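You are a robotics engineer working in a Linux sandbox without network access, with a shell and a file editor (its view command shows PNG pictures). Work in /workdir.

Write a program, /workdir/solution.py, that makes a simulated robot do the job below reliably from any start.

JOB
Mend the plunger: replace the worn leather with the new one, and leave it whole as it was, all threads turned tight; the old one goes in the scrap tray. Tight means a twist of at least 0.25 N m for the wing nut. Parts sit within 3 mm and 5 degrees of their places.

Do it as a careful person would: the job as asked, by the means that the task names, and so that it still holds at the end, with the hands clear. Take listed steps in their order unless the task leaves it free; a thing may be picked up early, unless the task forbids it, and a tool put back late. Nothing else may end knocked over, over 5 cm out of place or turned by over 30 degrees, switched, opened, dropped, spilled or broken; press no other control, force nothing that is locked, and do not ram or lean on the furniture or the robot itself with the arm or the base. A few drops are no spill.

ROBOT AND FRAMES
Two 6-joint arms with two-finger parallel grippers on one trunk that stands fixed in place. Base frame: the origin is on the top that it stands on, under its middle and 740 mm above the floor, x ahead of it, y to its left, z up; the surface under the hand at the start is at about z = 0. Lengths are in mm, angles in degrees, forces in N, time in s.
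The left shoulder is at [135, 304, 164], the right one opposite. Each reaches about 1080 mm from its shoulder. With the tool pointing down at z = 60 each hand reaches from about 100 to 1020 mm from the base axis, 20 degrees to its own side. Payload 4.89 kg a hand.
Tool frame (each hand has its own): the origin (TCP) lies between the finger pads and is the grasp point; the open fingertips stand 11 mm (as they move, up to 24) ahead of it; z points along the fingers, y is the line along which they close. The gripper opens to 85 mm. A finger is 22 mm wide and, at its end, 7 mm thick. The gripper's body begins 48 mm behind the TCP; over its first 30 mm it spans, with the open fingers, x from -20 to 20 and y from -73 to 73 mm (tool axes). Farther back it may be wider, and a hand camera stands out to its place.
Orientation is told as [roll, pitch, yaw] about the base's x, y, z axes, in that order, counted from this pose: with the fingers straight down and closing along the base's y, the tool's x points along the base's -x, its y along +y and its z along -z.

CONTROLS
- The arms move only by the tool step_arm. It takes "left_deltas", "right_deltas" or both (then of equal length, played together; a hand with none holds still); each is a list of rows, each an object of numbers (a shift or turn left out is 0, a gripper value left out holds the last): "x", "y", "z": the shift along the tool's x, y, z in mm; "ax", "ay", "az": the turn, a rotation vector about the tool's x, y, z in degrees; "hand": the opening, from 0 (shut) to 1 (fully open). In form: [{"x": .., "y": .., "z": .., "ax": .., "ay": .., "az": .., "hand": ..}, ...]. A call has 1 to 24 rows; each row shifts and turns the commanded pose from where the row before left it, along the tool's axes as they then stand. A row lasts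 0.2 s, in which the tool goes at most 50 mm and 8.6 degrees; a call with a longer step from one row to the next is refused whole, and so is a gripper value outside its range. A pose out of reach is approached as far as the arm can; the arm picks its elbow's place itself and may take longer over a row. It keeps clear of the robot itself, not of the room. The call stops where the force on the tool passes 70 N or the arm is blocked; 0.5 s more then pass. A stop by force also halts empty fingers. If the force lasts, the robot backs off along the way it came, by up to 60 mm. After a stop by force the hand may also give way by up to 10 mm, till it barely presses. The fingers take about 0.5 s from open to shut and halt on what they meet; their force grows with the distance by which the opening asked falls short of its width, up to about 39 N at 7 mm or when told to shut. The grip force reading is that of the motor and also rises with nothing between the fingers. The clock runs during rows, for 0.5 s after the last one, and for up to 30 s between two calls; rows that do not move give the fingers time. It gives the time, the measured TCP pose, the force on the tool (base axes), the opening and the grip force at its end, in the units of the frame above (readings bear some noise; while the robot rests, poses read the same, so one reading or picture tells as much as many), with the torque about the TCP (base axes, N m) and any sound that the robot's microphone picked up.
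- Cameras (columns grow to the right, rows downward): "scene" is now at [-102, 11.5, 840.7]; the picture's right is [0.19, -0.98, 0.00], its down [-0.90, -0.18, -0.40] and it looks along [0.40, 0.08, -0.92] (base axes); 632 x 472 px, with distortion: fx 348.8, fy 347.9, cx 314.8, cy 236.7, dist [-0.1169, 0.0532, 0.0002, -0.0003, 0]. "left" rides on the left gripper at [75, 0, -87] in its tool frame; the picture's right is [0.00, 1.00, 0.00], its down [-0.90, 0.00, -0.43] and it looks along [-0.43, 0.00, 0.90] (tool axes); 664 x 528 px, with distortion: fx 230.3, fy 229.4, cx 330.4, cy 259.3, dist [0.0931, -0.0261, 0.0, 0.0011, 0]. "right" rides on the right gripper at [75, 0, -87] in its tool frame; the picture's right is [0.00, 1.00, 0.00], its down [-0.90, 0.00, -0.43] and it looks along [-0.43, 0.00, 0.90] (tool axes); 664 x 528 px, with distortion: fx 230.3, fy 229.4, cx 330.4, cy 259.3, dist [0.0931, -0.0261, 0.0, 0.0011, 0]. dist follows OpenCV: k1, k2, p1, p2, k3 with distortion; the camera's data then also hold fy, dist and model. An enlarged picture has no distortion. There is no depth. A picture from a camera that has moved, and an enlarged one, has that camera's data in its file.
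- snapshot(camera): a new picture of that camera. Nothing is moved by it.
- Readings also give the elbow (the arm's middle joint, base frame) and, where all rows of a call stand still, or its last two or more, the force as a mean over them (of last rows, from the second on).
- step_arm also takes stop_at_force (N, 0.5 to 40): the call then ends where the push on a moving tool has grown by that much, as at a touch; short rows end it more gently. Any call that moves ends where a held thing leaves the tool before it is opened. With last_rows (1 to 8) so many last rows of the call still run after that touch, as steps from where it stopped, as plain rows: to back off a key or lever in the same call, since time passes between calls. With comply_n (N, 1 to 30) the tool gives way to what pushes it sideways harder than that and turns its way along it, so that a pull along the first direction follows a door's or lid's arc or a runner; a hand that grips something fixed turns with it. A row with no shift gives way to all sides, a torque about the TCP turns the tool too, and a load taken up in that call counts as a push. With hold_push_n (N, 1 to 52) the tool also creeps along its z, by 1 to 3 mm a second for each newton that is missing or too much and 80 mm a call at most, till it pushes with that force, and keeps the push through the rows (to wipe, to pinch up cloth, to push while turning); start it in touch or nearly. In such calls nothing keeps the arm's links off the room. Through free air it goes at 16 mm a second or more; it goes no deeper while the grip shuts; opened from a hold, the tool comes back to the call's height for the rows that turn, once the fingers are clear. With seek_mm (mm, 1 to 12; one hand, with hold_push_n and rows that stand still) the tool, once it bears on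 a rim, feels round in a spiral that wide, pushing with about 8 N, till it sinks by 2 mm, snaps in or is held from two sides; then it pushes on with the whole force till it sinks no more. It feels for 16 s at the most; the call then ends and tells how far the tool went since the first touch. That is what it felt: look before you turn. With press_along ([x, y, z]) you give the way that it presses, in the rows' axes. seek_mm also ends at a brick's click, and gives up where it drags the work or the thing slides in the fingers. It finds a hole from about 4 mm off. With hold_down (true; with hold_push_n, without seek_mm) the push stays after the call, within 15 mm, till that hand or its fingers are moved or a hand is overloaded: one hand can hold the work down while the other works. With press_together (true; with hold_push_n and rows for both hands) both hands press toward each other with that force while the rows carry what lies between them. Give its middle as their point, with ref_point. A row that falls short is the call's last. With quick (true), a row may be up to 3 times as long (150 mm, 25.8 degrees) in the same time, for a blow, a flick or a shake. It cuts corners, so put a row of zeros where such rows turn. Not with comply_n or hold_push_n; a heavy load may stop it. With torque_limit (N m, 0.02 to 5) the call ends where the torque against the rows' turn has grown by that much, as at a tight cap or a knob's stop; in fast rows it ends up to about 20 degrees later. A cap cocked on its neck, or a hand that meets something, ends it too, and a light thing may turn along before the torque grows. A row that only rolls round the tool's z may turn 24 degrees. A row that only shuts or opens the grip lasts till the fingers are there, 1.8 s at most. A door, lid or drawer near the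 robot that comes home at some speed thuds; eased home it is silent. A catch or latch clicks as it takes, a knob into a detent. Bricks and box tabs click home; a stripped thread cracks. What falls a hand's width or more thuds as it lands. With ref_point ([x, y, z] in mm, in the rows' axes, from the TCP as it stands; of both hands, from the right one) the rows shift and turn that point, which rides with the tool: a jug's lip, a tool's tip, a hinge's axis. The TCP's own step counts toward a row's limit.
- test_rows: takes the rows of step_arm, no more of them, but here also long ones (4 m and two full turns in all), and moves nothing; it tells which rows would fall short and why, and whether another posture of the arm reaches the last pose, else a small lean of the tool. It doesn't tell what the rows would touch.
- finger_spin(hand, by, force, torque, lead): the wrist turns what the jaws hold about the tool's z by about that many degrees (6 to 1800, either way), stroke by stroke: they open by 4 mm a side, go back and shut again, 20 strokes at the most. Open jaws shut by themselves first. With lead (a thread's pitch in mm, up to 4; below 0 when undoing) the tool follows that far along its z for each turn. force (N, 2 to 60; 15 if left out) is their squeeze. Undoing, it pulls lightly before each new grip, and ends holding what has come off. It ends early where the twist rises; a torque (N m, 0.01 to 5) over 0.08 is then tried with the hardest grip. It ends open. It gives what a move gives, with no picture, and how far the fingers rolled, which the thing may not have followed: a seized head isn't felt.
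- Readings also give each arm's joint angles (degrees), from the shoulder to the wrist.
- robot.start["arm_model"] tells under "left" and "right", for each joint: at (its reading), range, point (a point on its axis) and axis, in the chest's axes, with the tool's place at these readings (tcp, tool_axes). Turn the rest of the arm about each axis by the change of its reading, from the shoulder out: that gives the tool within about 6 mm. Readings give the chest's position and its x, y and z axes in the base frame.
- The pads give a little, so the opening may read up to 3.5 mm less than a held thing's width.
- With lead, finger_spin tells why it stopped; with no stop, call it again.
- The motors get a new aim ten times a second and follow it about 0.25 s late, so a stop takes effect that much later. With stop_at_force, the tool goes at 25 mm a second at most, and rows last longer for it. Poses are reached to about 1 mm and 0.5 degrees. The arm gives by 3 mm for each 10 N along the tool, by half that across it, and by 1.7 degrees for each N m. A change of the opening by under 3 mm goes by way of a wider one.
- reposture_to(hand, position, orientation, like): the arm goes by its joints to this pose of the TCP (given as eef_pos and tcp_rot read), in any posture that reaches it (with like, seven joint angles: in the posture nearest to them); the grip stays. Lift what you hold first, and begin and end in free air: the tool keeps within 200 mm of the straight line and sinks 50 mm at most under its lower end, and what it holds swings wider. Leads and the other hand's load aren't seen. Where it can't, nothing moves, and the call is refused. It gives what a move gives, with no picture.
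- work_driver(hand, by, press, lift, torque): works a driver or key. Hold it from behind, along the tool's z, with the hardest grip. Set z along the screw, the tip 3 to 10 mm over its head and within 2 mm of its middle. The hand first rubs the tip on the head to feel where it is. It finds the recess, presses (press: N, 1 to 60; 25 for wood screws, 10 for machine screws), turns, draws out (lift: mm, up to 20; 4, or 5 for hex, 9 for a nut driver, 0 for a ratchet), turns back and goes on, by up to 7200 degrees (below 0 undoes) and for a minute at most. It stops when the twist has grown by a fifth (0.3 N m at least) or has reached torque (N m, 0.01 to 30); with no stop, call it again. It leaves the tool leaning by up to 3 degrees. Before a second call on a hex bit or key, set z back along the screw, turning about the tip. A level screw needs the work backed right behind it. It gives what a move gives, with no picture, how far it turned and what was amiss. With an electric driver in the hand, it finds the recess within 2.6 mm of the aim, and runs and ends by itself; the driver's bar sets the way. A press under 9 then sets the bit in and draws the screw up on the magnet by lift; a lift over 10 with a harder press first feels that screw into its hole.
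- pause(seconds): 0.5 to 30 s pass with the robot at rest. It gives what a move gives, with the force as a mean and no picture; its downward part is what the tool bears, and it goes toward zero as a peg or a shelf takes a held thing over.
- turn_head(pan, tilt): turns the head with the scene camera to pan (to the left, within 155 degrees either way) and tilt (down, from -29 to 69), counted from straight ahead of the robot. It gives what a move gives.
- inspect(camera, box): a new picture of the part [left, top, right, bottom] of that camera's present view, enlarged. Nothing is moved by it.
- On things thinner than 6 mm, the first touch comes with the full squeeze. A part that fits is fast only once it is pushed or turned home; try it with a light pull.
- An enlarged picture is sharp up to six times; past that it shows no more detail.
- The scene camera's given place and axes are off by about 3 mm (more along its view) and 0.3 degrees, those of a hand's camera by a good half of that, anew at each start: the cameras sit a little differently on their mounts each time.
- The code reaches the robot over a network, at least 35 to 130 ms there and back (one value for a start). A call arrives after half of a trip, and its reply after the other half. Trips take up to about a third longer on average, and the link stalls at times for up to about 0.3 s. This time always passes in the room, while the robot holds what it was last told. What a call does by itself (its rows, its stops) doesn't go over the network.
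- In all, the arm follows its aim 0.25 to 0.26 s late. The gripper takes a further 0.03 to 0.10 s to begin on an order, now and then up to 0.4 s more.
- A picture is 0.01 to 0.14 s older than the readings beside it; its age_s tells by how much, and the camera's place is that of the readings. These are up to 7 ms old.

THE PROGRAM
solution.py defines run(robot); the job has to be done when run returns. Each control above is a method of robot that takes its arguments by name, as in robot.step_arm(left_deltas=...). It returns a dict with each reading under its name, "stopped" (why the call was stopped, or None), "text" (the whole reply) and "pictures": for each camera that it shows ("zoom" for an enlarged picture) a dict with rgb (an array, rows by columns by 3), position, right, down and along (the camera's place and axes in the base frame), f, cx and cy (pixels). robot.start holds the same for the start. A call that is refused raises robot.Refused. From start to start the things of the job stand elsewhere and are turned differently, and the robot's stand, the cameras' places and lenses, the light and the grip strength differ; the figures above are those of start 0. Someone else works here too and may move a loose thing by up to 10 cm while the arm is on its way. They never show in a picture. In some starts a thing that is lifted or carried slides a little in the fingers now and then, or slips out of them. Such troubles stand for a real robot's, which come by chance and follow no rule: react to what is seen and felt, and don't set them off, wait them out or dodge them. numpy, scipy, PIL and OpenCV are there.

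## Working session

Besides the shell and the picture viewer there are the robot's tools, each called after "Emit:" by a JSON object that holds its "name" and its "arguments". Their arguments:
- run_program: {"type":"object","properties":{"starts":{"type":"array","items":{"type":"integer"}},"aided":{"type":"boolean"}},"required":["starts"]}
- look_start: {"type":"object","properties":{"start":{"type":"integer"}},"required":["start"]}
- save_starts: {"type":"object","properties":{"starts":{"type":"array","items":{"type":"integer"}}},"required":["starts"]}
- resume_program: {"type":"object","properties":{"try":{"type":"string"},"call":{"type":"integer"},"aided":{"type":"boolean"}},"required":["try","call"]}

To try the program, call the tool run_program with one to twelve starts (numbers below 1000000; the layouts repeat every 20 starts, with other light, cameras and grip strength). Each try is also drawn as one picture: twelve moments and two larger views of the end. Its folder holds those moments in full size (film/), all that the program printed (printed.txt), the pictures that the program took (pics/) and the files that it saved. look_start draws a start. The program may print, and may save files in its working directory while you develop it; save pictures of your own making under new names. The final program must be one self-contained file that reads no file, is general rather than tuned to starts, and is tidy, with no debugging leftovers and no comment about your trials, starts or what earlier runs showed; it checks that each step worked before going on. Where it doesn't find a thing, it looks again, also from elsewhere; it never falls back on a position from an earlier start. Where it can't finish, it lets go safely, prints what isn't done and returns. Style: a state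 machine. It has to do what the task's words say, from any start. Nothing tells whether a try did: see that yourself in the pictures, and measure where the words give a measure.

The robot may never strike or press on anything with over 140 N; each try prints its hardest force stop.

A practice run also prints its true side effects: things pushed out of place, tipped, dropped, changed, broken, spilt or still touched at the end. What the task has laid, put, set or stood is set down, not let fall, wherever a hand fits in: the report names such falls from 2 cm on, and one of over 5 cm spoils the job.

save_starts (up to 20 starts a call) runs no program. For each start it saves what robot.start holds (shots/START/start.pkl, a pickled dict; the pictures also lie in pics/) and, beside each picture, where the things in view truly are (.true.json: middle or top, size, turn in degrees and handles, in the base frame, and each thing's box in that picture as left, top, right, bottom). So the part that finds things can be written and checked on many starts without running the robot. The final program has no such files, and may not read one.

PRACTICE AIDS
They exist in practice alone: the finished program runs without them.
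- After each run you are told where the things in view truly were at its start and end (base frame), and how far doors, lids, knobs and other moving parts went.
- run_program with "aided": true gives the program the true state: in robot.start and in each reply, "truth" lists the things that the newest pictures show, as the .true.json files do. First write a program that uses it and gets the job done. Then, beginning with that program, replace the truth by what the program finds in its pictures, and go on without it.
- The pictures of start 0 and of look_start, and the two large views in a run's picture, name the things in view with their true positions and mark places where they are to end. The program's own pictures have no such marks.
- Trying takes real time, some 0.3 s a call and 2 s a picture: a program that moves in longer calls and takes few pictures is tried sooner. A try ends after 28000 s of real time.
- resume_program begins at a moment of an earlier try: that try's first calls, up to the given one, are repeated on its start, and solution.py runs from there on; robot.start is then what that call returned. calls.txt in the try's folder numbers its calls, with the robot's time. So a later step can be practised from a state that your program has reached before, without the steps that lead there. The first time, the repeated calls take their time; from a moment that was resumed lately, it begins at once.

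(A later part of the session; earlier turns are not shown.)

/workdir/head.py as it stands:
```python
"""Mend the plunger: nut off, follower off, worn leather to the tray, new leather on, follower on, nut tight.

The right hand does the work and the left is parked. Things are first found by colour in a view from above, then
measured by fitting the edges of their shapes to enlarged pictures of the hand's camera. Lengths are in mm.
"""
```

Emit:
{"name": "run_program", "arguments": {"starts": [6,9,16,17,18,19,20,21,22,23], "aided": true}}

```text
start 6: the program crashed; ended at 5 s after 1 calls; force stops 0; side effects: none; picture: runs/019_start6/film.png
truly, at the start (base frame, mm): new leather middle [243.0, 346.0, 8.0], turned -78.0 degrees; follower middle [300.0, 100.0, 81.0], turned -90.0 degrees; wing nut middle [300.0, 100.0, 105.0], turned -90.0 degrees; worn leather middle [300.0, 100.0, 72.0], turned -90.0 degrees; scrap tray top [291.0, -105.0, 4.0], turned -115.0 degrees; leaflet middle [515.0, 122.0, 133.0], turned -90.0 degrees; pump barrel middle [662.0, 530.0, 140.0], turned -55.0 degrees; scrap tray middle [291.0, -105.0, 11.0], turned -115.0 degrees
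truly, at the end (base frame, mm): new leather middle [243.0, 346.0, 8.0], turned -78.0 degrees; follower middle [300.0, 100.0, 81.0], turned -90.0 degrees; wing nut middle [300.0, 100.0, 105.0], turned -90.0 degrees; worn leather middle [300.0, 100.0, 72.0], turned -90.0 degrees; scrap tray top [291.0, -105.0, 4.0], turned -115.0 degrees; leaflet middle [515.0, 122.0, 133.0], turned -90.0 degrees; scrap tray middle [291.0, -105.0, 11.0], turned -115.0 degrees
Traceback (most recent call last):
  File "solution.py", line 1164, in run
    try: j.run()
         ~~~~~^^
  File "solution.py", line 554, in run
    state = state()
  File "solution.py", line 573, in park
    left.play(rows)
    ~~~~~~~~~^^^^^^
  File "solution.py", line 465, in play
    self.reply = self.robot.step_arm(**{f'{self.side}_deltas': rows[first:first + 24]}, **options)
                 ~~~~~~~~~~~~~~~~~~~^^^^^^^^^^^^^^^^^^^^^^^^^^^^^^^^^^^^^^^^^^^^^^^^^^^^^^^^^^^^^^
  File "solution.py", line 1137, in step_arm
    _say(f"M {r['time_s']:.0f} {_who()} {r['right_eef_pos']} e{np.array(r['right_eef_pos']) - a.aim} y{a.yaw:.0f} F{r['right_wrist_force']} T{r['right_wrist_torque'][2]} o{r['right_opening']}", (h['centre'], h['yaw'], h['tilt']) if h else '', (r['stopped'] or '')[:70], x[:300])
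    ~~~~^^^^^^^^^^^^^^^^^^^^^^^^^^^^^^^^^^^^^^^^^^^^^^^^^^^^^^^^^^^^^^^^^^^^^^^^^^^^^^^^^^^^^^^^^^^^^^^^^^^^^^^^^^^^^^^^^^^^^^^^^^^^^^^^^^^^^^^^^^^^^^^^^^^^^^^^^^^^^^^^^^^^^^^^^^^^^^^^^^^^^^^^^^^^^^^^^^^^^^^^^^^^^^^^^^^^^^^^^^^^^^^^^^^^^^^^^^^^^^^^^^^^^^^^^^^^^^^^^^^^^^^^^^^^^^
  File "solution.py", line 1126, in _say
    def _say(*a): print(*a, file=_S['log'], flush=True)
                  ~~~~~^^^^^^^^^^^^^^^^^^^^^^^^^^^^^^^^
TypeError: print() got an unexpected keyword argument 'file'

During handling of the above exception, another exception occurred:

Traceback (most recent call last):
  File "solution.py", line 1204, in run
    try: _run(robot)
         ~~~~^^^^^^^
  File "solution.py", line 1165, in run
    finally: _say('axis', j.axis, 'mount', j.mount, 'clutter', [(b.middle, b.size) for b in j.clutter])
             ~~~~^^^^^^^^^^^^^^^^^^^^^^^^^^^^^^^^^^^^^^^^^^^^^^^^^^^^^^^^^^^^^^^^^^^^^^^^^^^^^^^^^^^^^^
  File "solution.py", line 1126, in _say
    def _say(*a): print(*a, file=_S['log'], flush=True)
                  ~~~~~^^^^^^^^^^^^^^^^^^^^^^^^^^^^^^^^
TypeError: print() got an unexpected keyword argument 'file'

start 9: the program crashed; ended at 6 s after 1 calls; force stops 0; side effects: none; picture: runs/019_start9/film.png
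truly, at the start (base frame, mm): new leather middle [390.0, 358.0, 8.0], turned -19.0 degrees; follower middle [300.0, 150.0, 81.0], turned -90.0 degrees; wing nut middle [300.0, 150.0, 105.0], turned -90.0 degrees; worn leather middle [300.0, 150.0, 72.0], turned -90.0 degrees; scrap tray top [261.0, -22.0, 4.0], turned -123.0 degrees; pump barrel middle [662.0, 580.0, 140.0], turned -55.0 degrees; leaflet middle [597.0, 79.0, 133.0], turned -100.0 degrees; scrap tray middle [261.0, -22.0, 11.0], turned -123.0 degrees
truly, at the end (base frame, mm): new leather middle [390.0, 358.0, 8.0], turned -19.0 degrees; follower middle [300.0, 150.0, 81.0], turned -90.0 degrees; wing nut middle [300.0, 150.0, 105.0], turned -90.0 degrees; worn leather middle [300.0, 150.0, 72.0], turned -90.0 degrees; scrap tray top [261.0, -22.0, 4.0], turned -123.0 degrees; leaflet middle [597.0, 79.0, 133.0], turned -100.0 degrees; scrap tray middle [261.0, -22.0, 11.0], turned -123.0 degrees
Traceback (most recent call last):
  File "solution.py", line 1164, in run
    try: j.run()
         ~~~~~^^
  File "solution.py", line 554, in run
    state = state()
  File "solution.py", line 573, in park
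    left.play(rows)
    ~~~~~~~~~^^^^^^
  File "solution.py", line 465, in play
    self.reply = self.robot.step_arm(**{f'{self.side}_deltas': rows[first:first + 24]}, **options)
                 ~~~~~~~~~~~~~~~~~~~^^^^^^^^^^^^^^^^^^^^^^^^^^^^^^^^^^^^^^^^^^^^^^^^^^^^^^^^^^^^^^
  File "solution.py", line 1137, in step_arm
    _say(f"M {r['time_s']:.0f} {_who()} {r['right_eef_pos']} e{np.array(r['right_eef_pos']) - a.aim} y{a.yaw:.0f} F{r['right_wrist_force']} T{r['right_wrist_torque'][2]} o{r['right_opening']}", (h['centre'], h['yaw'], h['tilt']) if h else '', (r['stopped'] or '')[:70], x[:300])
    ~~~~^^^^^^^^^^^^^^^^^^^^^^^^^^^^^^^^^^^^^^^^^^^^^^^^^^^^^^^^^^^^^^^^^^^^^^^^^^^^^^^^^^^^^^^^^^^^^^^^^^^^^^^^^^^^^^^^^^^^^^^^^^^^^^^^^^^^^^^^^^^^^^^^^^^^^^^^^^^^^^^^^^^^^^^^^^^^^^^^^^^^^^^^^^^^^^^^^^^^^^^^^^^^^^^^^^^^^^^^^^^^^^^^^^^^^^^^^^^^^^^^^^^^^^^^^^^^^^^^^^^^^^^^^^^^^^
  File "solution.py", line 1126, in _say
    def _say(*a): print(*a, file=_S['log'], flush=True)
                  ~~~~~^^^^^^^^^^^^^^^^^^^^^^^^^^^^^^^^
TypeError: print() got an unexpected keyword argument 'file'

During handling of the above exception, another exception occurred:

Traceback (most recent call last):
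  File "solution.py", line 1204, in run
    try: _run(robot)
         ~~~~^^^^^^^
  File "solution.py", line 1165, in run
    finally: _say('axis', j.axis, 'mount', j.mount, 'clutter', [(b.middle, b.size) for b in j.clutter])
             ~~~~^^^^^^^^^^^^^^^^^^^^^^^^^^^^^^^^^^^^^^^^^^^^^^^^^^^^^^^^^^^^^^^^^^^^^^^^^^^^^^^^^^^^^^
  File "solution.py", line 1126, in _say
    def _say(*a): print(*a, file=_S['log'], flush=True)
                  ~~~~~^^^^^^^^^^^^^^^^^^^^^^^^^^^^^^^^
TypeError: print() got an unexpected keyword argument 'file'

start 16: the program crashed; ended at 5 s after 1 calls; force stops 0; side effects: none; picture: runs/019_start16/film.png
truly, at the start (base frame, mm): new leather middle [128.0, 146.0, 8.0], turned -92.0 degrees; worn leather middle [250.0, 50.0, 72.0], turned -90.0 degrees; scrap tray top [274.0, -190.0, 4.0], turned -119.0 degrees; leaflet middle [502.0, 34.0, 133.0], turned -94.0 degrees; pump barrel middle [612.0, 480.0, 140.0], turned -55.0 degrees; scrap tray middle [274.0, -190.0, 11.0], turned -119.0 degrees
truly, at the end (base frame, mm): new leather middle [128.0, 146.0, 8.0], turned -92.0 degrees; worn leather middle [250.0, 50.0, 72.0], turned -90.0 degrees; scrap tray top [274.0, -190.0, 4.0], turned -119.0 degrees; leaflet middle [502.0, 34.0, 133.0], turned -94.0 degrees; scrap tray middle [274.0, -190.0, 11.0], turned -119.0 degrees
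Traceback (most recent call last):
  File "solution.py", line 1164, in run
    try: j.run()
         ~~~~~^^
  File "solution.py", line 554, in run
    state = state()
  File "solution.py", line 573, in park
    left.play(rows)
    ~~~~~~~~~^^^^^^
  File "solution.py", line 465, in play
    self.reply = self.robot.step_arm(**{f'{self.side}_deltas': rows[first:first + 24]}, **options)
                 ~~~~~~~~~~~~~~~~~~~^^^^^^^^^^^^^^^^^^^^^^^^^^^^^^^^^^^^^^^^^^^^^^^^^^^^^^^^^^^^^^
  File "solution.py", line 1137, in step_arm
    _say(f"M {r['time_s']:.0f} {_who()} {r['right_eef_pos']} e{np.array(r['right_eef_pos']) - a.aim} y{a.yaw:.0f} F{r['right_wrist_force']} T{r['right_wrist_torque'][2]} o{r['right_opening']}", (h['centre'], h['yaw'], h['tilt']) if h else '', (r['stopped'] or '')[:70], x[:300])
    ~~~~^^^^^^^^^^^^^^^^^^^^^^^^^^^^^^^^^^^^^^^^^^^^^^^^^^^^^^^^^^^^^^^^^^^^^^^^^^^^^^^^^^^^^^^^^^^^^^^^^^^^^^^^^^^^^^^^^^^^^^^^^^^^^^^^^^^^^^^^^^^^^^^^^^^^^^^^^^^^^^^^^^^^^^^^^^^^^^^^^^^^^^^^^^^^^^^^^^^^^^^^^^^^^^^^^^^^^^^^^^^^^^^^^^^^^^^^^^^^^^^^^^^^^^^^^^^^^^^^^^^^^^^^^^^^^^
  File "solution.py", line 1126, in _say
    def _say(*a): print(*a, file=_S['log'], flush=True)
                  ~~~~~^^^^^^^^^^^^^^^^^^^^^^^^^^^^^^^^
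TypeError: print() got an unexpected keyword argument 'file'

During handling of the above exception, another exception occurred:

Traceback (most recent call last):
  File "solution.py", line 1204, in run
    try: _run(robot)
         ~~~~^^^^^^^
  File "solution.py", line 1165, in run
    finally: _say('axis', j.axis, 'mount', j.mount, 'clutter', [(b.middle, b.size) for b in j.clutter])
             ~~~~^^^^^^^^^^^^^^^^^^^^^^^^^^^^^^^^^^^^^^^^^^^^^^^^^^^^^^^^^^^^^^^^^^^^^^^^^^^^^^^^^^^^^^
  File "solution.py", line 1126, in _say
    def _say(*a): print(*a, file=_S['log'], flush=True)
                  ~~~~~^^^^^^^^^^^^^^^^^^^^^^^^^^^^^^^^
TypeError: print() got an unexpected keyword argument 'file'

start 17: the program crashed; ended at 5 s after 1 calls; force stops 0; side effects: none; picture: runs/019_start17/film.png
truly, at the start (base frame, mm): scrap tray top [251.0, -228.0, 4.0], turned -70.0 degrees; pump barrel middle [612.0, 480.0, 140.0], turned -55.0 degrees; leaflet middle [508.0, -50.0, 133.0], turned -93.0 degrees; scrap tray middle [251.0, -228.0, 11.0], turned -70.0 degrees
truly, at the end (base frame, mm): scrap tray top [251.0, -228.0, 4.0], turned -70.0 degrees; leaflet middle [508.0, -50.0, 133.0], turned -93.0 degrees; scrap tray middle [251.0, -228.0, 11.0], turned -70.0 degrees
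Traceback (most recent call last):
  File "solution.py", line 1164, in run
    try: j.run()
         ~~~~~^^
  File "solution.py", line 554, in run
    state = state()
  File "solution.py", line 573, in park
    left.play(rows)
    ~~~~~~~~~^^^^^^
  File "solution.py", line 465, in play
    self.reply = self.robot.step_arm(**{f'{self.side}_deltas': rows[first:first + 24]}, **options)
                 ~~~~~~~~~~~~~~~~~~~^^^^^^^^^^^^^^^^^^^^^^^^^^^^^^^^^^^^^^^^^^^^^^^^^^^^^^^^^^^^^^
  File "solution.py", line 1137, in step_arm
    _say(f"M {r['time_s']:.0f} {_who()} {r['right_eef_pos']} e{np.array(r['right_eef_pos']) - a.aim} y{a.yaw:.0f} F{r['right_wrist_force']} T{r['right_wrist_torque'][2]} o{r['right_opening']}", (h['centre'], h['yaw'], h['tilt']) if h else '', (r['stopped'] or '')[:70], x[:300])
    ~~~~^^^^^^^^^^^^^^^^^^^^^^^^^^^^^^^^^^^^^^^^^^^^^^^^^^^^^^^^^^^^^^^^^^^^^^^^^^^^^^^^^^^^^^^^^^^^^^^^^^^^^^^^^^^^^^^^^^^^^^^^^^^^^^^^^^^^^^^^^^^^^^^^^^^^^^^^^^^^^^^^^^^^^^^^^^^^^^^^^^^^^^^^^^^^^^^^^^^^^^^^^^^^^^^^^^^^^^^^^^^^^^^^^^^^^^^^^^^^^^^^^^^^^^^^^^^^^^^^^^^^^^^^^^^^^^
  File "solution.py", line 1126, in _say
    def _say(*a): print(*a, file=_S['log'], flush=True)
                  ~~~~~^^^^^^^^^^^^^^^^^^^^^^^^^^^^^^^^
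TypeError: print() got an unexpected keyword argument 'file'

During handling of the above exception, another exception occurred:

Traceback (most recent call last):
  File "solution.py", line 1204, in run
    try: _run(robot)
         ~~~~^^^^^^^
  File "solution.py", line 1165, in run
    finally: _say('axis', j.axis, 'mount', j.mount, 'clutter', [(b.middle, b.size) for b in j.clutter])
             ~~~~^^^^^^^^^^^^^^^^^^^^^^^^^^^^^^^^^^^^^^^^^^^^^^^^^^^^^^^^^^^^^^^^^^^^^^^^^^^^^^^^^^^^^^
  File "solution.py", line 1126, in _say
    def _say(*a): print(*a, file=_S['log'], flush=True)
                  ~~~~~^^^^^^^^^^^^^^^^^^^^^^^^^^^^^^^^
TypeError: print() got an unexpected keyword argument 'file'

start 18: the program crashed; ended at 6 s after 1 calls; force stops 0; side effects: none; picture: runs/019_start18/film.png
truly, at the start (base frame, mm): new leather middle [394.0, 193.0, 8.0], turned -51.0 degrees; worn leather middle [300.0, 100.0, 72.0], turned -90.0 degrees; scrap tray top [326.0, -172.0, 4.0], turned -100.0 degrees; pump barrel middle [662.0, 530.0, 140.0], turned -55.0 degrees; leaflet middle [611.0, 133.0, 133.0], turned -72.0 degrees; scrap tray middle [326.0, -172.0, 11.0], turned -100.0 degrees
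truly, at the end (base frame, mm): new leather middle [394.0, 193.0, 8.0], turned -51.0 degrees; worn leather middle [300.0, 100.0, 72.0], turned -90.0 degrees; scrap tray top [326.0, -172.0, 4.0], turned -100.0 degrees; leaflet middle [611.0, 133.0, 133.0], turned -72.0 degrees; scrap tray middle [326.0, -172.0, 11.0], turned -100.0 degrees
Traceback (most recent call last):
  File "solution.py", line 1164, in run
    try: j.run()
         ~~~~~^^
  File "solution.py", line 554, in run
    state = state()
  File "solution.py", line 573, in park
    left.play(rows)
    ~~~~~~~~~^^^^^^
  File "solution.py", line 465, in play
    self.reply = self.robot.step_arm(**{f'{self.side}_deltas': rows[first:first + 24]}, **options)
                 ~~~~~~~~~~~~~~~~~~~^^^^^^^^^^^^^^^^^^^^^^^^^^^^^^^^^^^^^^^^^^^^^^^^^^^^^^^^^^^^^^
  File "solution.py", line 1137, in step_arm
    _say(f"M {r['time_s']:.0f} {_who()} {r['right_eef_pos']} e{np.array(r['right_eef_pos']) - a.aim} y{a.yaw:.0f} F{r['right_wrist_force']} T{r['right_wrist_torque'][2]} o{r['right_opening']}", (h['centre'], h['yaw'], h['tilt']) if h else '', (r['stopped'] or '')[:70], x[:300])
    ~~~~^^^^^^^^^^^^^^^^^^^^^^^^^^^^^^^^^^^^^^^^^^^^^^^^^^^^^^^^^^^^^^^^^^^^^^^^^^^^^^^^^^^^^^^^^^^^^^^^^^^^^^^^^^^^^^^^^^^^^^^^^^^^^^^^^^^^^^^^^^^^^^^^^^^^^^^^^^^^^^^^^^^^^^^^^^^^^^^^^^^^^^^^^^^^^^^^^^^^^^^^^^^^^^^^^^^^^^^^^^^^^^^^^^^^^^^^^^^^^^^^^^^^^^^^^^^^^^^^^^^^^^^^^^^^^^
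  File "solution.py", line 1126, in _say
    def _say(*a): print(*a, file=_S['log'], flush=True)
                  ~~~~~^^^^^^^^^^^^^^^^^^^^^^^^^^^^^^^^
TypeError: print() got an unexpected keyword argument 'file'

During handling of the above exception, another exception occurred:

Traceback (most recent call last):
  File "solution.py", line 1204, in run
    try: _run(robot)
         ~~~~^^^^^^^
  File "solution.py", line 1165, in run
    finally: _say('axis', j.axis, 'mount', j.mount, 'clutter', [(b.middle, b.size) for b in j.clutter])
             ~~~~^^^^^^^^^^^^^^^^^^^^^^^^^^^^^^^^^^^^^^^^^^^^^^^^^^^^^^^^^^^^^^^^^^^^^^^^^^^^^^^^^^^^^^
  File "solution.py", line 1126, in _say
    def _say(*a): print(*a, file=_S['log'], flush=True)
                  ~~~~~^^^^^^^^^^^^^^^^^^^^^^^^^^^^^^^^
TypeError: print() got an unexpected keyword argument 'file'

start 19: the program crashed; ended at 5 s after 1 calls; force stops 0; side effects: none; picture: runs/019_start19/film.png
truly, at the start (base frame, mm): new leather middle [401.0, 230.0, 8.0], turned -21.0 degrees; follower middle [300.0, 150.0, 81.0], turned -90.0 degrees; wing nut middle [300.0, 150.0, 105.0], turned -90.0 degrees; worn leather middle [300.0, 150.0, 72.0], turned -90.0 degrees; scrap tray top [252.0, -125.0, 4.0], turned -118.0 degrees; pump barrel middle [662.0, 580.0, 140.0], turned -55.0 degrees; leaflet middle [601.0, 74.0, 133.0], turned -79.0 degrees; scrap tray middle [252.0, -125.0, 11.0], turned -118.0 degrees
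truly, at the end (base frame, mm): new leather middle [401.0, 230.0, 8.0], turned -21.0 degrees; follower middle [300.0, 150.0, 81.0], turned -90.0 degrees; wing nut middle [300.0, 150.0, 105.0], turned -90.0 degrees; worn leather middle [300.0, 150.0, 72.0], turned -90.0 degrees; scrap tray top [252.0, -125.0, 4.0], turned -118.0 degrees; leaflet middle [601.0, 74.0, 133.0], turned -79.0 degrees; scrap tray middle [252.0, -125.0, 11.0], turned -118.0 degrees
Traceback (most recent call last):
  File "solution.py", line 1164, in run
    try: j.run()
         ~~~~~^^
  File "solution.py", line 554, in run
    state = state()
  File "solution.py", line 573, in park
    left.play(rows)
    ~~~~~~~~~^^^^^^
  File "solution.py", line 465, in play
    self.reply = self.robot.step_arm(**{f'{self.side}_deltas': rows[first:first + 24]}, **options)
                 ~~~~~~~~~~~~~~~~~~~^^^^^^^^^^^^^^^^^^^^^^^^^^^^^^^^^^^^^^^^^^^^^^^^^^^^^^^^^^^^^^
  File "solution.py", line 1137, in step_arm
    _say(f"M {r['time_s']:.0f} {_who()} {r['right_eef_pos']} e{np.array(r['right_eef_pos']) - a.aim} y{a.yaw:.0f} F{r['right_wrist_force']} T{r['right_wrist_torque'][2]} o{r['right_opening']}", (h['centre'], h['yaw'], h['tilt']) if h else '', (r['stopped'] or '')[:70], x[:300])
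    ~~~~^^^^^^^^^^^^^^^^^^^^^^^^^^^^^^^^^^^^^^^^^^^^^^^^^^^^^^^^^^^^^^^^^^^^^^^^^^^^^^^^^^^^^^^^^^^^^^^^^^^^^^^^^^^^^^^^^^^^^^^^^^^^^^^^^^^^^^^^^^^^^^^^^^^^^^^^^^^^^^^^^^^^^^^^^^^^^^^^^^^^^^^^^^^^^^^^^^^^^^^^^^^^^^^^^^^^^^^^^^^^^^^^^^^^^^^^^^^^^^^^^^^^^^^^^^^^^^^^^^^^^^^^^^^^^^
  File "solution.py", line 1126, in _say
    def _say(*a): print(*a, file=_S['log'], flush=True)
                  ~~~~~^^^^^^^^^^^^^^^^^^^^^^^^^^^^^^^^
TypeError: print() got an unexpected keyword argument 'file'

During handling of the above exception, another exception occurred:

Traceback (most recent call last):
  File "solution.py", line 1204, in run
    try: _run(robot)
         ~~~~^^^^^^^
  File "solution.py", line 1165, in run
    finally: _say('axis', j.axis, 'mount', j.mount, 'clutter', [(b.middle, b.size) for b in j.clutter])
             ~~~~^^^^^^^^^^^^^^^^^^^^^^^^^^^^^^^^^^^^^^^^^^^^^^^^^^^^^^^^^^^^^^^^^^^^^^^^^^^^^^^^^^^^^^
  File "solution.py", line 1126, in _say
    def _say(*a): print(*a, file=_S['log'], flush=True)
                  ~~~~~^^^^^^^^^^^^^^^^^^^^^^^^^^^^^^^^
TypeError: print() got an unexpected keyword argument 'file'

start 20: the program crashed; ended at 6 s after 1 calls; force stops 0; side effects: none; picture: runs/019_start20/film.png
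truly, at the start (base frame, mm): new leather middle [317.0, 287.0, 8.0], turned -13.0 degrees; follower middle [300.0, 150.0, 81.0], turned -90.0 degrees; wing nut middle [300.0, 150.0, 105.0], turned -90.0 degrees; worn leather middle [300.0, 150.0, 72.0], turned -90.0 degrees; scrap tray top [265.0, -115.0, 4.0], turned -115.0 degrees; pump barrel middle [662.0, 580.0, 140.0], turned -55.0 degrees; leaflet middle [552.0, 155.0, 133.0], turned -87.0 degrees
truly, at the end (base frame, mm): new leather middle [317.0, 287.0, 8.0], turned -13.0 degrees; follower middle [300.0, 150.0, 81.0], turned -90.0 degrees; wing nut middle [300.0, 150.0, 105.0], turned -90.0 degrees; worn leather middle [300.0, 150.0, 72.0], turned -90.0 degrees; scrap tray top [265.0, -115.0, 4.0], turned -115.0 degrees; leaflet middle [552.0, 155.0, 133.0], turned -87.0 degrees
Traceback (most recent call last):
  File "solution.py", line 1164, in run
    try: j.run()
         ~~~~~^^
  File "solution.py", line 554, in run
    state = state()
  File "solution.py", line 573, in park
    left.play(rows)
    ~~~~~~~~~^^^^^^
  File "solution.py", line 465, in play
    self.reply = self.robot.step_arm(**{f'{self.side}_deltas': rows[first:first + 24]}, **options)
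                 ~~~~~~~~~~~~~~~~~~~^^^^^^^^^^^^^^^^^^^^^^^^^^^^^^^^^^^^^^^^^^^^^^^^^^^^^^^^^^^^^^
  File "solution.py", line 1137, in step_arm
    _say(f"M {r['time_s']:.0f} {_who()} {r['right_eef_pos']} e{np.array(r['right_eef_pos']) - a.aim} y{a.yaw:.0f} F{r['right_wrist_force']} T{r['right_wrist_torque'][2]} o{r['right_opening']}", (h['centre'], h['yaw'], h['tilt']) if h else '', (r['stopped'] or '')[:70], x[:300])
    ~~~~^^^^^^^^^^^^^^^^^^^^^^^^^^^^^^^^^^^^^^^^^^^^^^^^^^^^^^^^^^^^^^^^^^^^^^^^^^^^^^^^^^^^^^^^^^^^^^^^^^^^^^^^^^^^^^^^^^^^^^^^^^^^^^^^^^^^^^^^^^^^^^^^^^^^^^^^^^^^^^^^^^^^^^^^^^^^^^^^^^^^^^^^^^^^^^^^^^^^^^^^^^^^^^^^^^^^^^^^^^^^^^^^^^^^^^^^^^^^^^^^^^^^^^^^^^^^^^^^^^^^^^^^^^^^^^
  File "solution.py", line 1126, in _say
    def _say(*a): print(*a, file=_S['log'], flush=True)
                  ~~~~~^^^^^^^^^^^^^^^^^^^^^^^^^^^^^^^^
TypeError: print() got an unexpected keyword argument 'file'

During handling of the above exception, another exception occurred:

Traceback (most recent call last):
  File "solution.py", line 1204, in run
    try: _run(robot)
         ~~~~^^^^^^^
  File "solution.py", line 1165, in run
    finally: _say('axis', j.axis, 'mount', j.mount, 'clutter', [(b.middle, b.size) for b in j.clutter])
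             ~~~~^^^^^^^^^^^^^^^^^^^^^^^^^^^^^^^^^^^^^^^^^^^^^^^^^^^^^^^^^^^^^^^^^^^^^^^^^^^^^^^^^^^^^^
  File "solution.py", line 1126, in _say
    def _say(*a): print(*a, file=_S['log'], flush=True)
                  ~~~~~^^^^^^^^^^^^^^^^^^^^^^^^^^^^^^^^
TypeError: print() got an unexpected keyword argument 'file'

start 21: the program crashed; ended at 6 s after 1 calls; force stops 0; side effects: none; picture: runs/019_start21/film.png
truly, at the start (base frame, mm): new leather middle [264.0, 137.0, 8.0], turned 153.0 degrees; follower middle [250.0, 0.0, 81.0], turned -90.0 degrees; wing nut middle [250.0, 0.0, 105.0], turned -90.0 degrees; worn leather middle [250.0, 0.0, 72.0], turned -90.0 degrees; scrap tray top [178.0, -136.0, 4.0], turned -111.0 degrees; pump barrel middle [612.0, 430.0, 140.0], turned -55.0 degrees; leaflet middle [574.0, -56.0, 133.0], turned -102.0 degrees
truly, at the end (base frame, mm): leaflet middle [574.0, -56.0, 133.0], turned -102.0 degrees
Traceback (most recent call last):
  File "solution.py", line 1164, in run
    try: j.run()
         ~~~~~^^
  File "solution.py", line 554, in run
    state = state()
  File "solution.py", line 573, in park
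    left.play(rows)
    ~~~~~~~~~^^^^^^
  File "solution.py", line 465, in play
    self.reply = self.robot.step_arm(**{f'{self.side}_deltas': rows[first:first + 24]}, **options)
                 ~~~~~~~~~~~~~~~~~~~^^^^^^^^^^^^^^^^^^^^^^^^^^^^^^^^^^^^^^^^^^^^^^^^^^^^^^^^^^^^^^
  File "solution.py", line 1137, in step_arm
    _say(f"M {r['time_s']:.0f} {_who()} {r['right_eef_pos']} e{np.array(r['right_eef_pos']) - a.aim} y{a.yaw:.0f} F{r['right_wrist_force']} T{r['right_wrist_torque'][2]} o{r['right_opening']}", (h['centre'], h['yaw'], h['tilt']) if h else '', (r['stopped'] or '')[:70], x[:300])
    ~~~~^^^^^^^^^^^^^^^^^^^^^^^^^^^^^^^^^^^^^^^^^^^^^^^^^^^^^^^^^^^^^^^^^^^^^^^^^^^^^^^^^^^^^^^^^^^^^^^^^^^^^^^^^^^^^^^^^^^^^^^^^^^^^^^^^^^^^^^^^^^^^^^^^^^^^^^^^^^^^^^^^^^^^^^^^^^^^^^^^^^^^^^^^^^^^^^^^^^^^^^^^^^^^^^^^^^^^^^^^^^^^^^^^^^^^^^^^^^^^^^^^^^^^^^^^^^^^^^^^^^^^^^^^^^^^^
  File "solution.py", line 1126, in _say
    def _say(*a): print(*a, file=_S['log'], flush=True)
                  ~~~~~^^^^^^^^^^^^^^^^^^^^^^^^^^^^^^^^
TypeError: print() got an unexpected keyword argument 'file'

During handling of the above exception, another exception occurred:

Traceback (most recent call last):
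  File "solution.py", line 1204, in run
    try: _run(robot)
         ~~~~^^^^^^^
  File "solution.py", line 1165, in run
    finally: _say('axis', j.axis, 'mount', j.mount, 'clutter', [(b.middle, b.size) for b in j.clutter])
             ~~~~^^^^^^^^^^^^^^^^^^^^^^^^^^^^^^^^^^^^^^^^^^^^^^^^^^^^^^^^^^^^^^^^^^^^^^^^^^^^^^^^^^^^^^
  File "solution.py", line 1126, in _say
    def _say(*a): print(*a, file=_S['log'], flush=True)
                  ~~~~~^^^^^^^^^^^^^^^^^^^^^^^^^^^^^^^^
TypeError: print() got an unexpected keyword argument 'file'

start 22: the program crashed; ended at 6 s after 1 calls; force stops 0; side effects: none; picture: runs/019_start22/film.png
truly, at the start (base frame, mm): scrap tray top [278.0, -271.0, 4.0], turned -69.0 degrees; leaflet middle [473.0, 85.0, 133.0], turned -80.0 degrees; pump barrel middle [562.0, 430.0, 140.0], turned -55.0 degrees
truly, at the end (base frame, mm): scrap tray top [278.0, -271.0, 4.0], turned -69.0 degrees
Traceback (most recent call last):
  File "solution.py", line 1164, in run
    try: j.run()
         ~~~~~^^
  File "solution.py", line 554, in run
    state = state()
  File "solution.py", line 573, in park
    left.play(rows)
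    ~~~~~~~~~^^^^^^
  File "solution.py", line 465, in play
    self.reply = self.robot.step_arm(**{f'{self.side}_deltas': rows[first:first + 24]}, **options)
                 ~~~~~~~~~~~~~~~~~~~^^^^^^^^^^^^^^^^^^^^^^^^^^^^^^^^^^^^^^^^^^^^^^^^^^^^^^^^^^^^^^
  File "solution.py", line 1137, in step_arm
    _say(f"M {r['time_s']:.0f} {_who()} {r['right_eef_pos']} e{np.array(r['right_eef_pos']) - a.aim} y{a.yaw:.0f} F{r['right_wrist_force']} T{r['right_wrist_torque'][2]} o{r['right_opening']}", (h['centre'], h['yaw'], h['tilt']) if h else '', (r['stopped'] or '')[:70], x[:300])
    ~~~~^^^^^^^^^^^^^^^^^^^^^^^^^^^^^^^^^^^^^^^^^^^^^^^^^^^^^^^^^^^^^^^^^^^^^^^^^^^^^^^^^^^^^^^^^^^^^^^^^^^^^^^^^^^^^^^^^^^^^^^^^^^^^^^^^^^^^^^^^^^^^^^^^^^^^^^^^^^^^^^^^^^^^^^^^^^^^^^^^^^^^^^^^^^^^^^^^^^^^^^^^^^^^^^^^^^^^^^^^^^^^^^^^^^^^^^^^^^^^^^^^^^^^^^^^^^^^^^^^^^^^^^^^^^^^^
  File "solution.py", line 1126, in _say
    def _say(*a): print(*a, file=_S['log'], flush=True)
                  ~~~~~^^^^^^^^^^^^^^^^^^^^^^^^^^^^^^^^
TypeError: print() got an unexpected keyword argument 'file'

During handling of the above exception, another exception occurred:

Traceback (most recent call last):
  File "solution.py", line 1204, in run
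    try: _run(robot)
         ~~~~^^^^^^^
  File "solution.py", line 1165, in run
    finally: _say('axis', j.axis, 'mount', j.mount, 'clutter', [(b.middle, b.size) for b in j.clutter])
             ~~~~^^^^^^^^^^^^^^^^^^^^^^^^^^^^^^^^^^^^^^^^^^^^^^^^^^^^^^^^^^^^^^^^^^^^^^^^^^^^^^^^^^^^^^
  File "solution.py", line 1126, in _say
    def _say(*a): print(*a, file=_S['log'], flush=True)
                  ~~~~~^^^^^^^^^^^^^^^^^^^^^^^^^^^^^^^^
TypeError: print() got an unexpected keyword argument 'file'

start 23: the program crashed; ended at 6 s after 1 calls; force stops 0; side effects: none; picture: runs/019_start23/film.png
truly, at the start (base frame, mm): pump barrel middle [562.0, 480.0, 140.0], turned -55.0 degrees; leaflet middle [546.0, 44.0, 133.0], turned -74.0 degrees
truly, at the end (base frame, mm): leaflet middle [546.0, 44.0, 133.0], turned -74.0 degrees
Traceback (most recent call last):
  File "solution.py", line 1164, in run
    try: j.run()
         ~~~~~^^
  File "solution.py", line 554, in run
    state = state()
  File "solution.py", line 573, in park
    left.play(rows)
    ~~~~~~~~~^^^^^^
  File "solution.py", line 465, in play
    self.reply = self.robot.step_arm(**{f'{self.side}_deltas': rows[first:first + 24]}, **options)
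                 ~~~~~~~~~~~~~~~~~~~^^^^^^^^^^^^^^^^^^^^^^^^^^^^^^^^^^^^^^^^^^^^^^^^^^^^^^^^^^^^^^
  File "solution.py", line 1137, in step_arm
    _say(f"M {r['time_s']:.0f} {_who()} {r['right_eef_pos']} e{np.array(r['right_eef_pos']) - a.aim} y{a.yaw:.0f} F{r['right_wrist_force']} T{r['right_wrist_torque'][2]} o{r['right_opening']}", (h['centre'], h['yaw'], h['tilt']) if h else '', (r['stopped'] or '')[:70], x[:300])
    ~~~~^^^^^^^^^^^^^^^^^^^^^^^^^^^^^^^^^^^^^^^^^^^^^^^^^^^^^^^^^^^^^^^^^^^^^^^^^^^^^^^^^^^^^^^^^^^^^^^^^^^^^^^^^^^^^^^^^^^^^^^^^^^^^^^^^^^^^^^^^^^^^^^^^^^^^^^^^^^^^^^^^^^^^^^^^^^^^^^^^^^^^^^^^^^^^^^^^^^^^^^^^^^^^^^^^^^^^^^^^^^^^^^^^^^^^^^^^^^^^^^^^^^^^^^^^^^^^^^^^^^^^^^^^^^^^^
  File "solution.py", line 1126, in _say
    def _say(*a): print(*a, file=_S['log'], flush=True)
                  ~~~~~^^^^^^^^^^^^^^^^^^^^^^^^^^^^^^^^
TypeError: print() got an unexpected keyword argument 'file'

During handling of the above exception, another exception occurred:

Traceback (most recent call last):
  File "solution.py", line 1204, in run
    try: _run(robot)
         ~~~~^^^^^^^
  File "solution.py", line 1165, in run
    finally: _say('axis', j.axis, 'mount', j.mount, 'clutter', [(b.middle, b.size) for b in j.clutter])
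             ~~~~^^^^^^^^^^^^^^^^^^^^^^^^^^^^^^^^^^^^^^^^^^^^^^^^^^^^^^^^^^^^^^^^^^^^^^^^^^^^^^^^^^^^^^
  File "solution.py", line 1126, in _say
    def _say(*a): print(*a, file=_S['log'], flush=True)
                  ~~~~~^^^^^^^^^^^^^^^^^^^^^^^^^^^^^^^^
TypeError: print() got an unexpected keyword argument 'file'
```

```bash
cd /workdir; for r in runs/019_*; do echo == $r; grep "^DROP\|^P " $r/data/log.txt | grep -v "test drop" | cut -c1-120; done; grep -h short runs/019_*/data/log.txt | head -3
```

```text
== runs/019_start16
== runs/019_start17
== runs/019_start18
== runs/019_start19
== runs/019_start20
== runs/019_start21
== runs/019_start22
== runs/019_start23
== runs/019_start6
== runs/019_start9
```

```bash
cd /workdir; ls; cat build.py dev.py drop.py
```

```text
a1.py
arm.py
build.py
dat.py
dev.py
drop.py
dv.py
e1.py
e2.py
e3.py
e4.py
e5.py
e6.py
e7.py
ed.py
eye.py
eye_tagged.py
geo.py
head.py
job.py
lib0.py
mk.sh
mont.py
pics
plan.py
runs
sh.py
shots
solution.py
start0
t1.py
t10.py
t11.py
t12.py
t2.py
t3.py
t4.py
t5.py
t6.py
t7.py
t8.py
t9.py
tmp
v.py
x1.py
import sys,re
out=open('head.py').read()
for f in ('eye','geo','plan','arm','job'):
    s=re.sub(r'^from (eye|geo|plan|arm) import \*\n','',open(f+'.py').read(),flags=re.M).strip('\n')
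    out+=('' if f=='eye' else '\n\n')+s+'\n'
for extra in sys.argv[1:]: out+='\n\n'+open(extra+'.py').read()
open('solution.py','w').write(out)
import pickle as _pk, os as _os, inspect as _ins
np.set_printoptions(precision=1, suppress=True, linewidth=200)
_os.makedirs('data', exist_ok=True)
_S = dict(n=0, truth={}, log=open('data/log.txt', 'w'), job=None)
def _say(*a): print(*a, file=_S['log'], flush=True)
def _who(): return '<'.join(f.function for f in _ins.stack(0)[2:12] if not f.function.startswith(('_', '<')) and f.function not in ('run', 'play', 'main'))
def _note(r):
    for t in r.get('truth', []):
        if 'centre' in t: _S['truth'][t['name']] = t
class _Robot:
    def __init__(s, r): s.r = r; s.start = r.start; s.Refused = r.Refused
    def step_arm(s, **k):
        r = s.r.step_arm(**k); _note(r); j = _S['job']; a = j.arm
        x = ' | '.join(l for l in r['text'].split('\n') if 'short' in l or not l.startswith(('left', 'right', 'chest', 'head', 'time', 'stop', 'truth')))
        h = j.holding and _S['truth'].get(j.holding.name)
        _say(f"M {r['time_s']:.0f} {_who()} {r['right_eef_pos']} e{np.array(r['right_eef_pos']) - a.aim} y{a.yaw:.0f} F{r['right_wrist_force']} T{r['right_wrist_torque'][2]} o{r['right_opening']}", (h['centre'], h['yaw'], h['tilt']) if h else '', (r['stopped'] or '')[:70], x[:300])
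        return r
    def inspect(s, **k):
        r = s.r.inspect(**k); _note(r); j = _S['job']; a = j.arm; _S['n'] += 1
        pic = dict(r['pictures']['zoom']); pic['png'] = cv2.imencode('.png', pic.pop('rgb'))[1]; tag = _who().split('<')[1]
        pic.update(tag=tag, truth=list(_S['truth'].values()), tcp=a.pos, rot=a.read('tcp_rot'), opening=a.opening, mount=j.mount.copy())
        _pk.dump(pic, open(f"data/{_S['n']:03d}_{tag}.pkl", 'wb'))
        return r
def _wrap_search(f):
    def _g(view, guesses, *a, **k):
        b, q = f(view, guesses, *a, **k); _say(f"  S pic{_S['n']} {_who()} {b.origin} y{b.yaw:.0f} t{b.tilt:.1f} q{q:.2f}"); return b, q
    return _g
search = _wrap_search(search)
def _wrap_see(name):
    f = getattr(Job, name)
    def _g(s, part, *a, **k):
        b = f(s, part, *a, **k); t = _S['truth'].get(part.name)
        _say(f"  V {name} {part.name}", None if b is None else f"{b.middle} y{b.yaw:.0f} t{b.tilt:.1f}", 'true', t and (t['centre'], t['yaw'], t['tilt'])); return b
    setattr(Job, name, _g)
for _n in ('measure', 'pick_out', 'in_hand'): _wrap_see(_n)
def _wrap_colour(f):
    def _g(s, part, view, body):
        ok = f(s, part, view, body); ok or _say('  C wrong colour', part.name); return ok
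    return _g
Job.coloured_as = _wrap_colour(Job.coloured_as)
def run(robot):
    r = _Robot(robot); _S['job'] = j = Job(r)
    try: j.run()
    finally: _say('axis', j.axis, 'mount', j.mount, 'clutter', [(b.middle, b.size) for b in j.clutter])
_rng = np.random.default_rng()
_D = dict(n={})
def _wrap_carry(f):
    def _g(s, place, yaw):
        a, part = s.arm, s.holding; k = (part.name, s.axis is place); n = _D['n'].get(k, 0)
        if n < 3 and _rng.random() < 0.85:
            _D['n'][k] = n + 1
            if s.on_stud(part): a.play(a.to_height(STUD_TOP + part.grip + 5), stop_at_force=15)
            rows = a.to_height(TRAVEL); p0 = a.aim.copy(); p1 = np.r_[place[:2], TRAVEL]; u = _rng.random()
            L = np.linalg.norm(p1 - p0); p = p0 + u * (p1 - p0)
            rows += a.line(p); more = a.line(p + unit(p1 - p0) * min(50, (1 - u) * L + 1), step=25); more[0]['hand'] = (part.width + 8) / 85
            try: a.play(rows + more + STILL + a.fingers(0))
            except Slipped: pass
            s.look(); t = _S['truth'][part.name]
            _say('DROP', part.name, 'at', round(np.linalg.norm(p[:2] - s.axis)), 'from axis ->', round(np.linalg.norm(t['centre'][:2] - s.axis)), t['centre'], t['yaw'], t['tilt'])
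            raise Slipped('test drop')
        return f(s, place, yaw)
    return _g
Job.carry = _wrap_carry(Job.carry)
_print = print
def print(*a): _say('P', *a)
_give = Job.give_up
def _give_up(s, state): _print('GAVE UP', state.__name__)
Job.give_up = _give_up
_hunt = Job.hunt
def _hunt2(s, part):
    t = _S['truth'][part.name]
    if t['tilt'] > 20:
        for yaw in (0, 120):
            s.fly(np.array(t['centre']), 170.0, yaw, 50); s.look(np.array(t['centre']), 50)
        s.fly(np.array(t['centre']), 320.0, 0, 85); s.look(np.array(t['centre']) + [20, -30, 0], 98)
        raise SystemExit
    yield from _hunt(s, part)
Job.hunt = _hunt2
_run = run
def run(robot):
    try: _run(robot)
    except SystemExit: _print('tipped')
```

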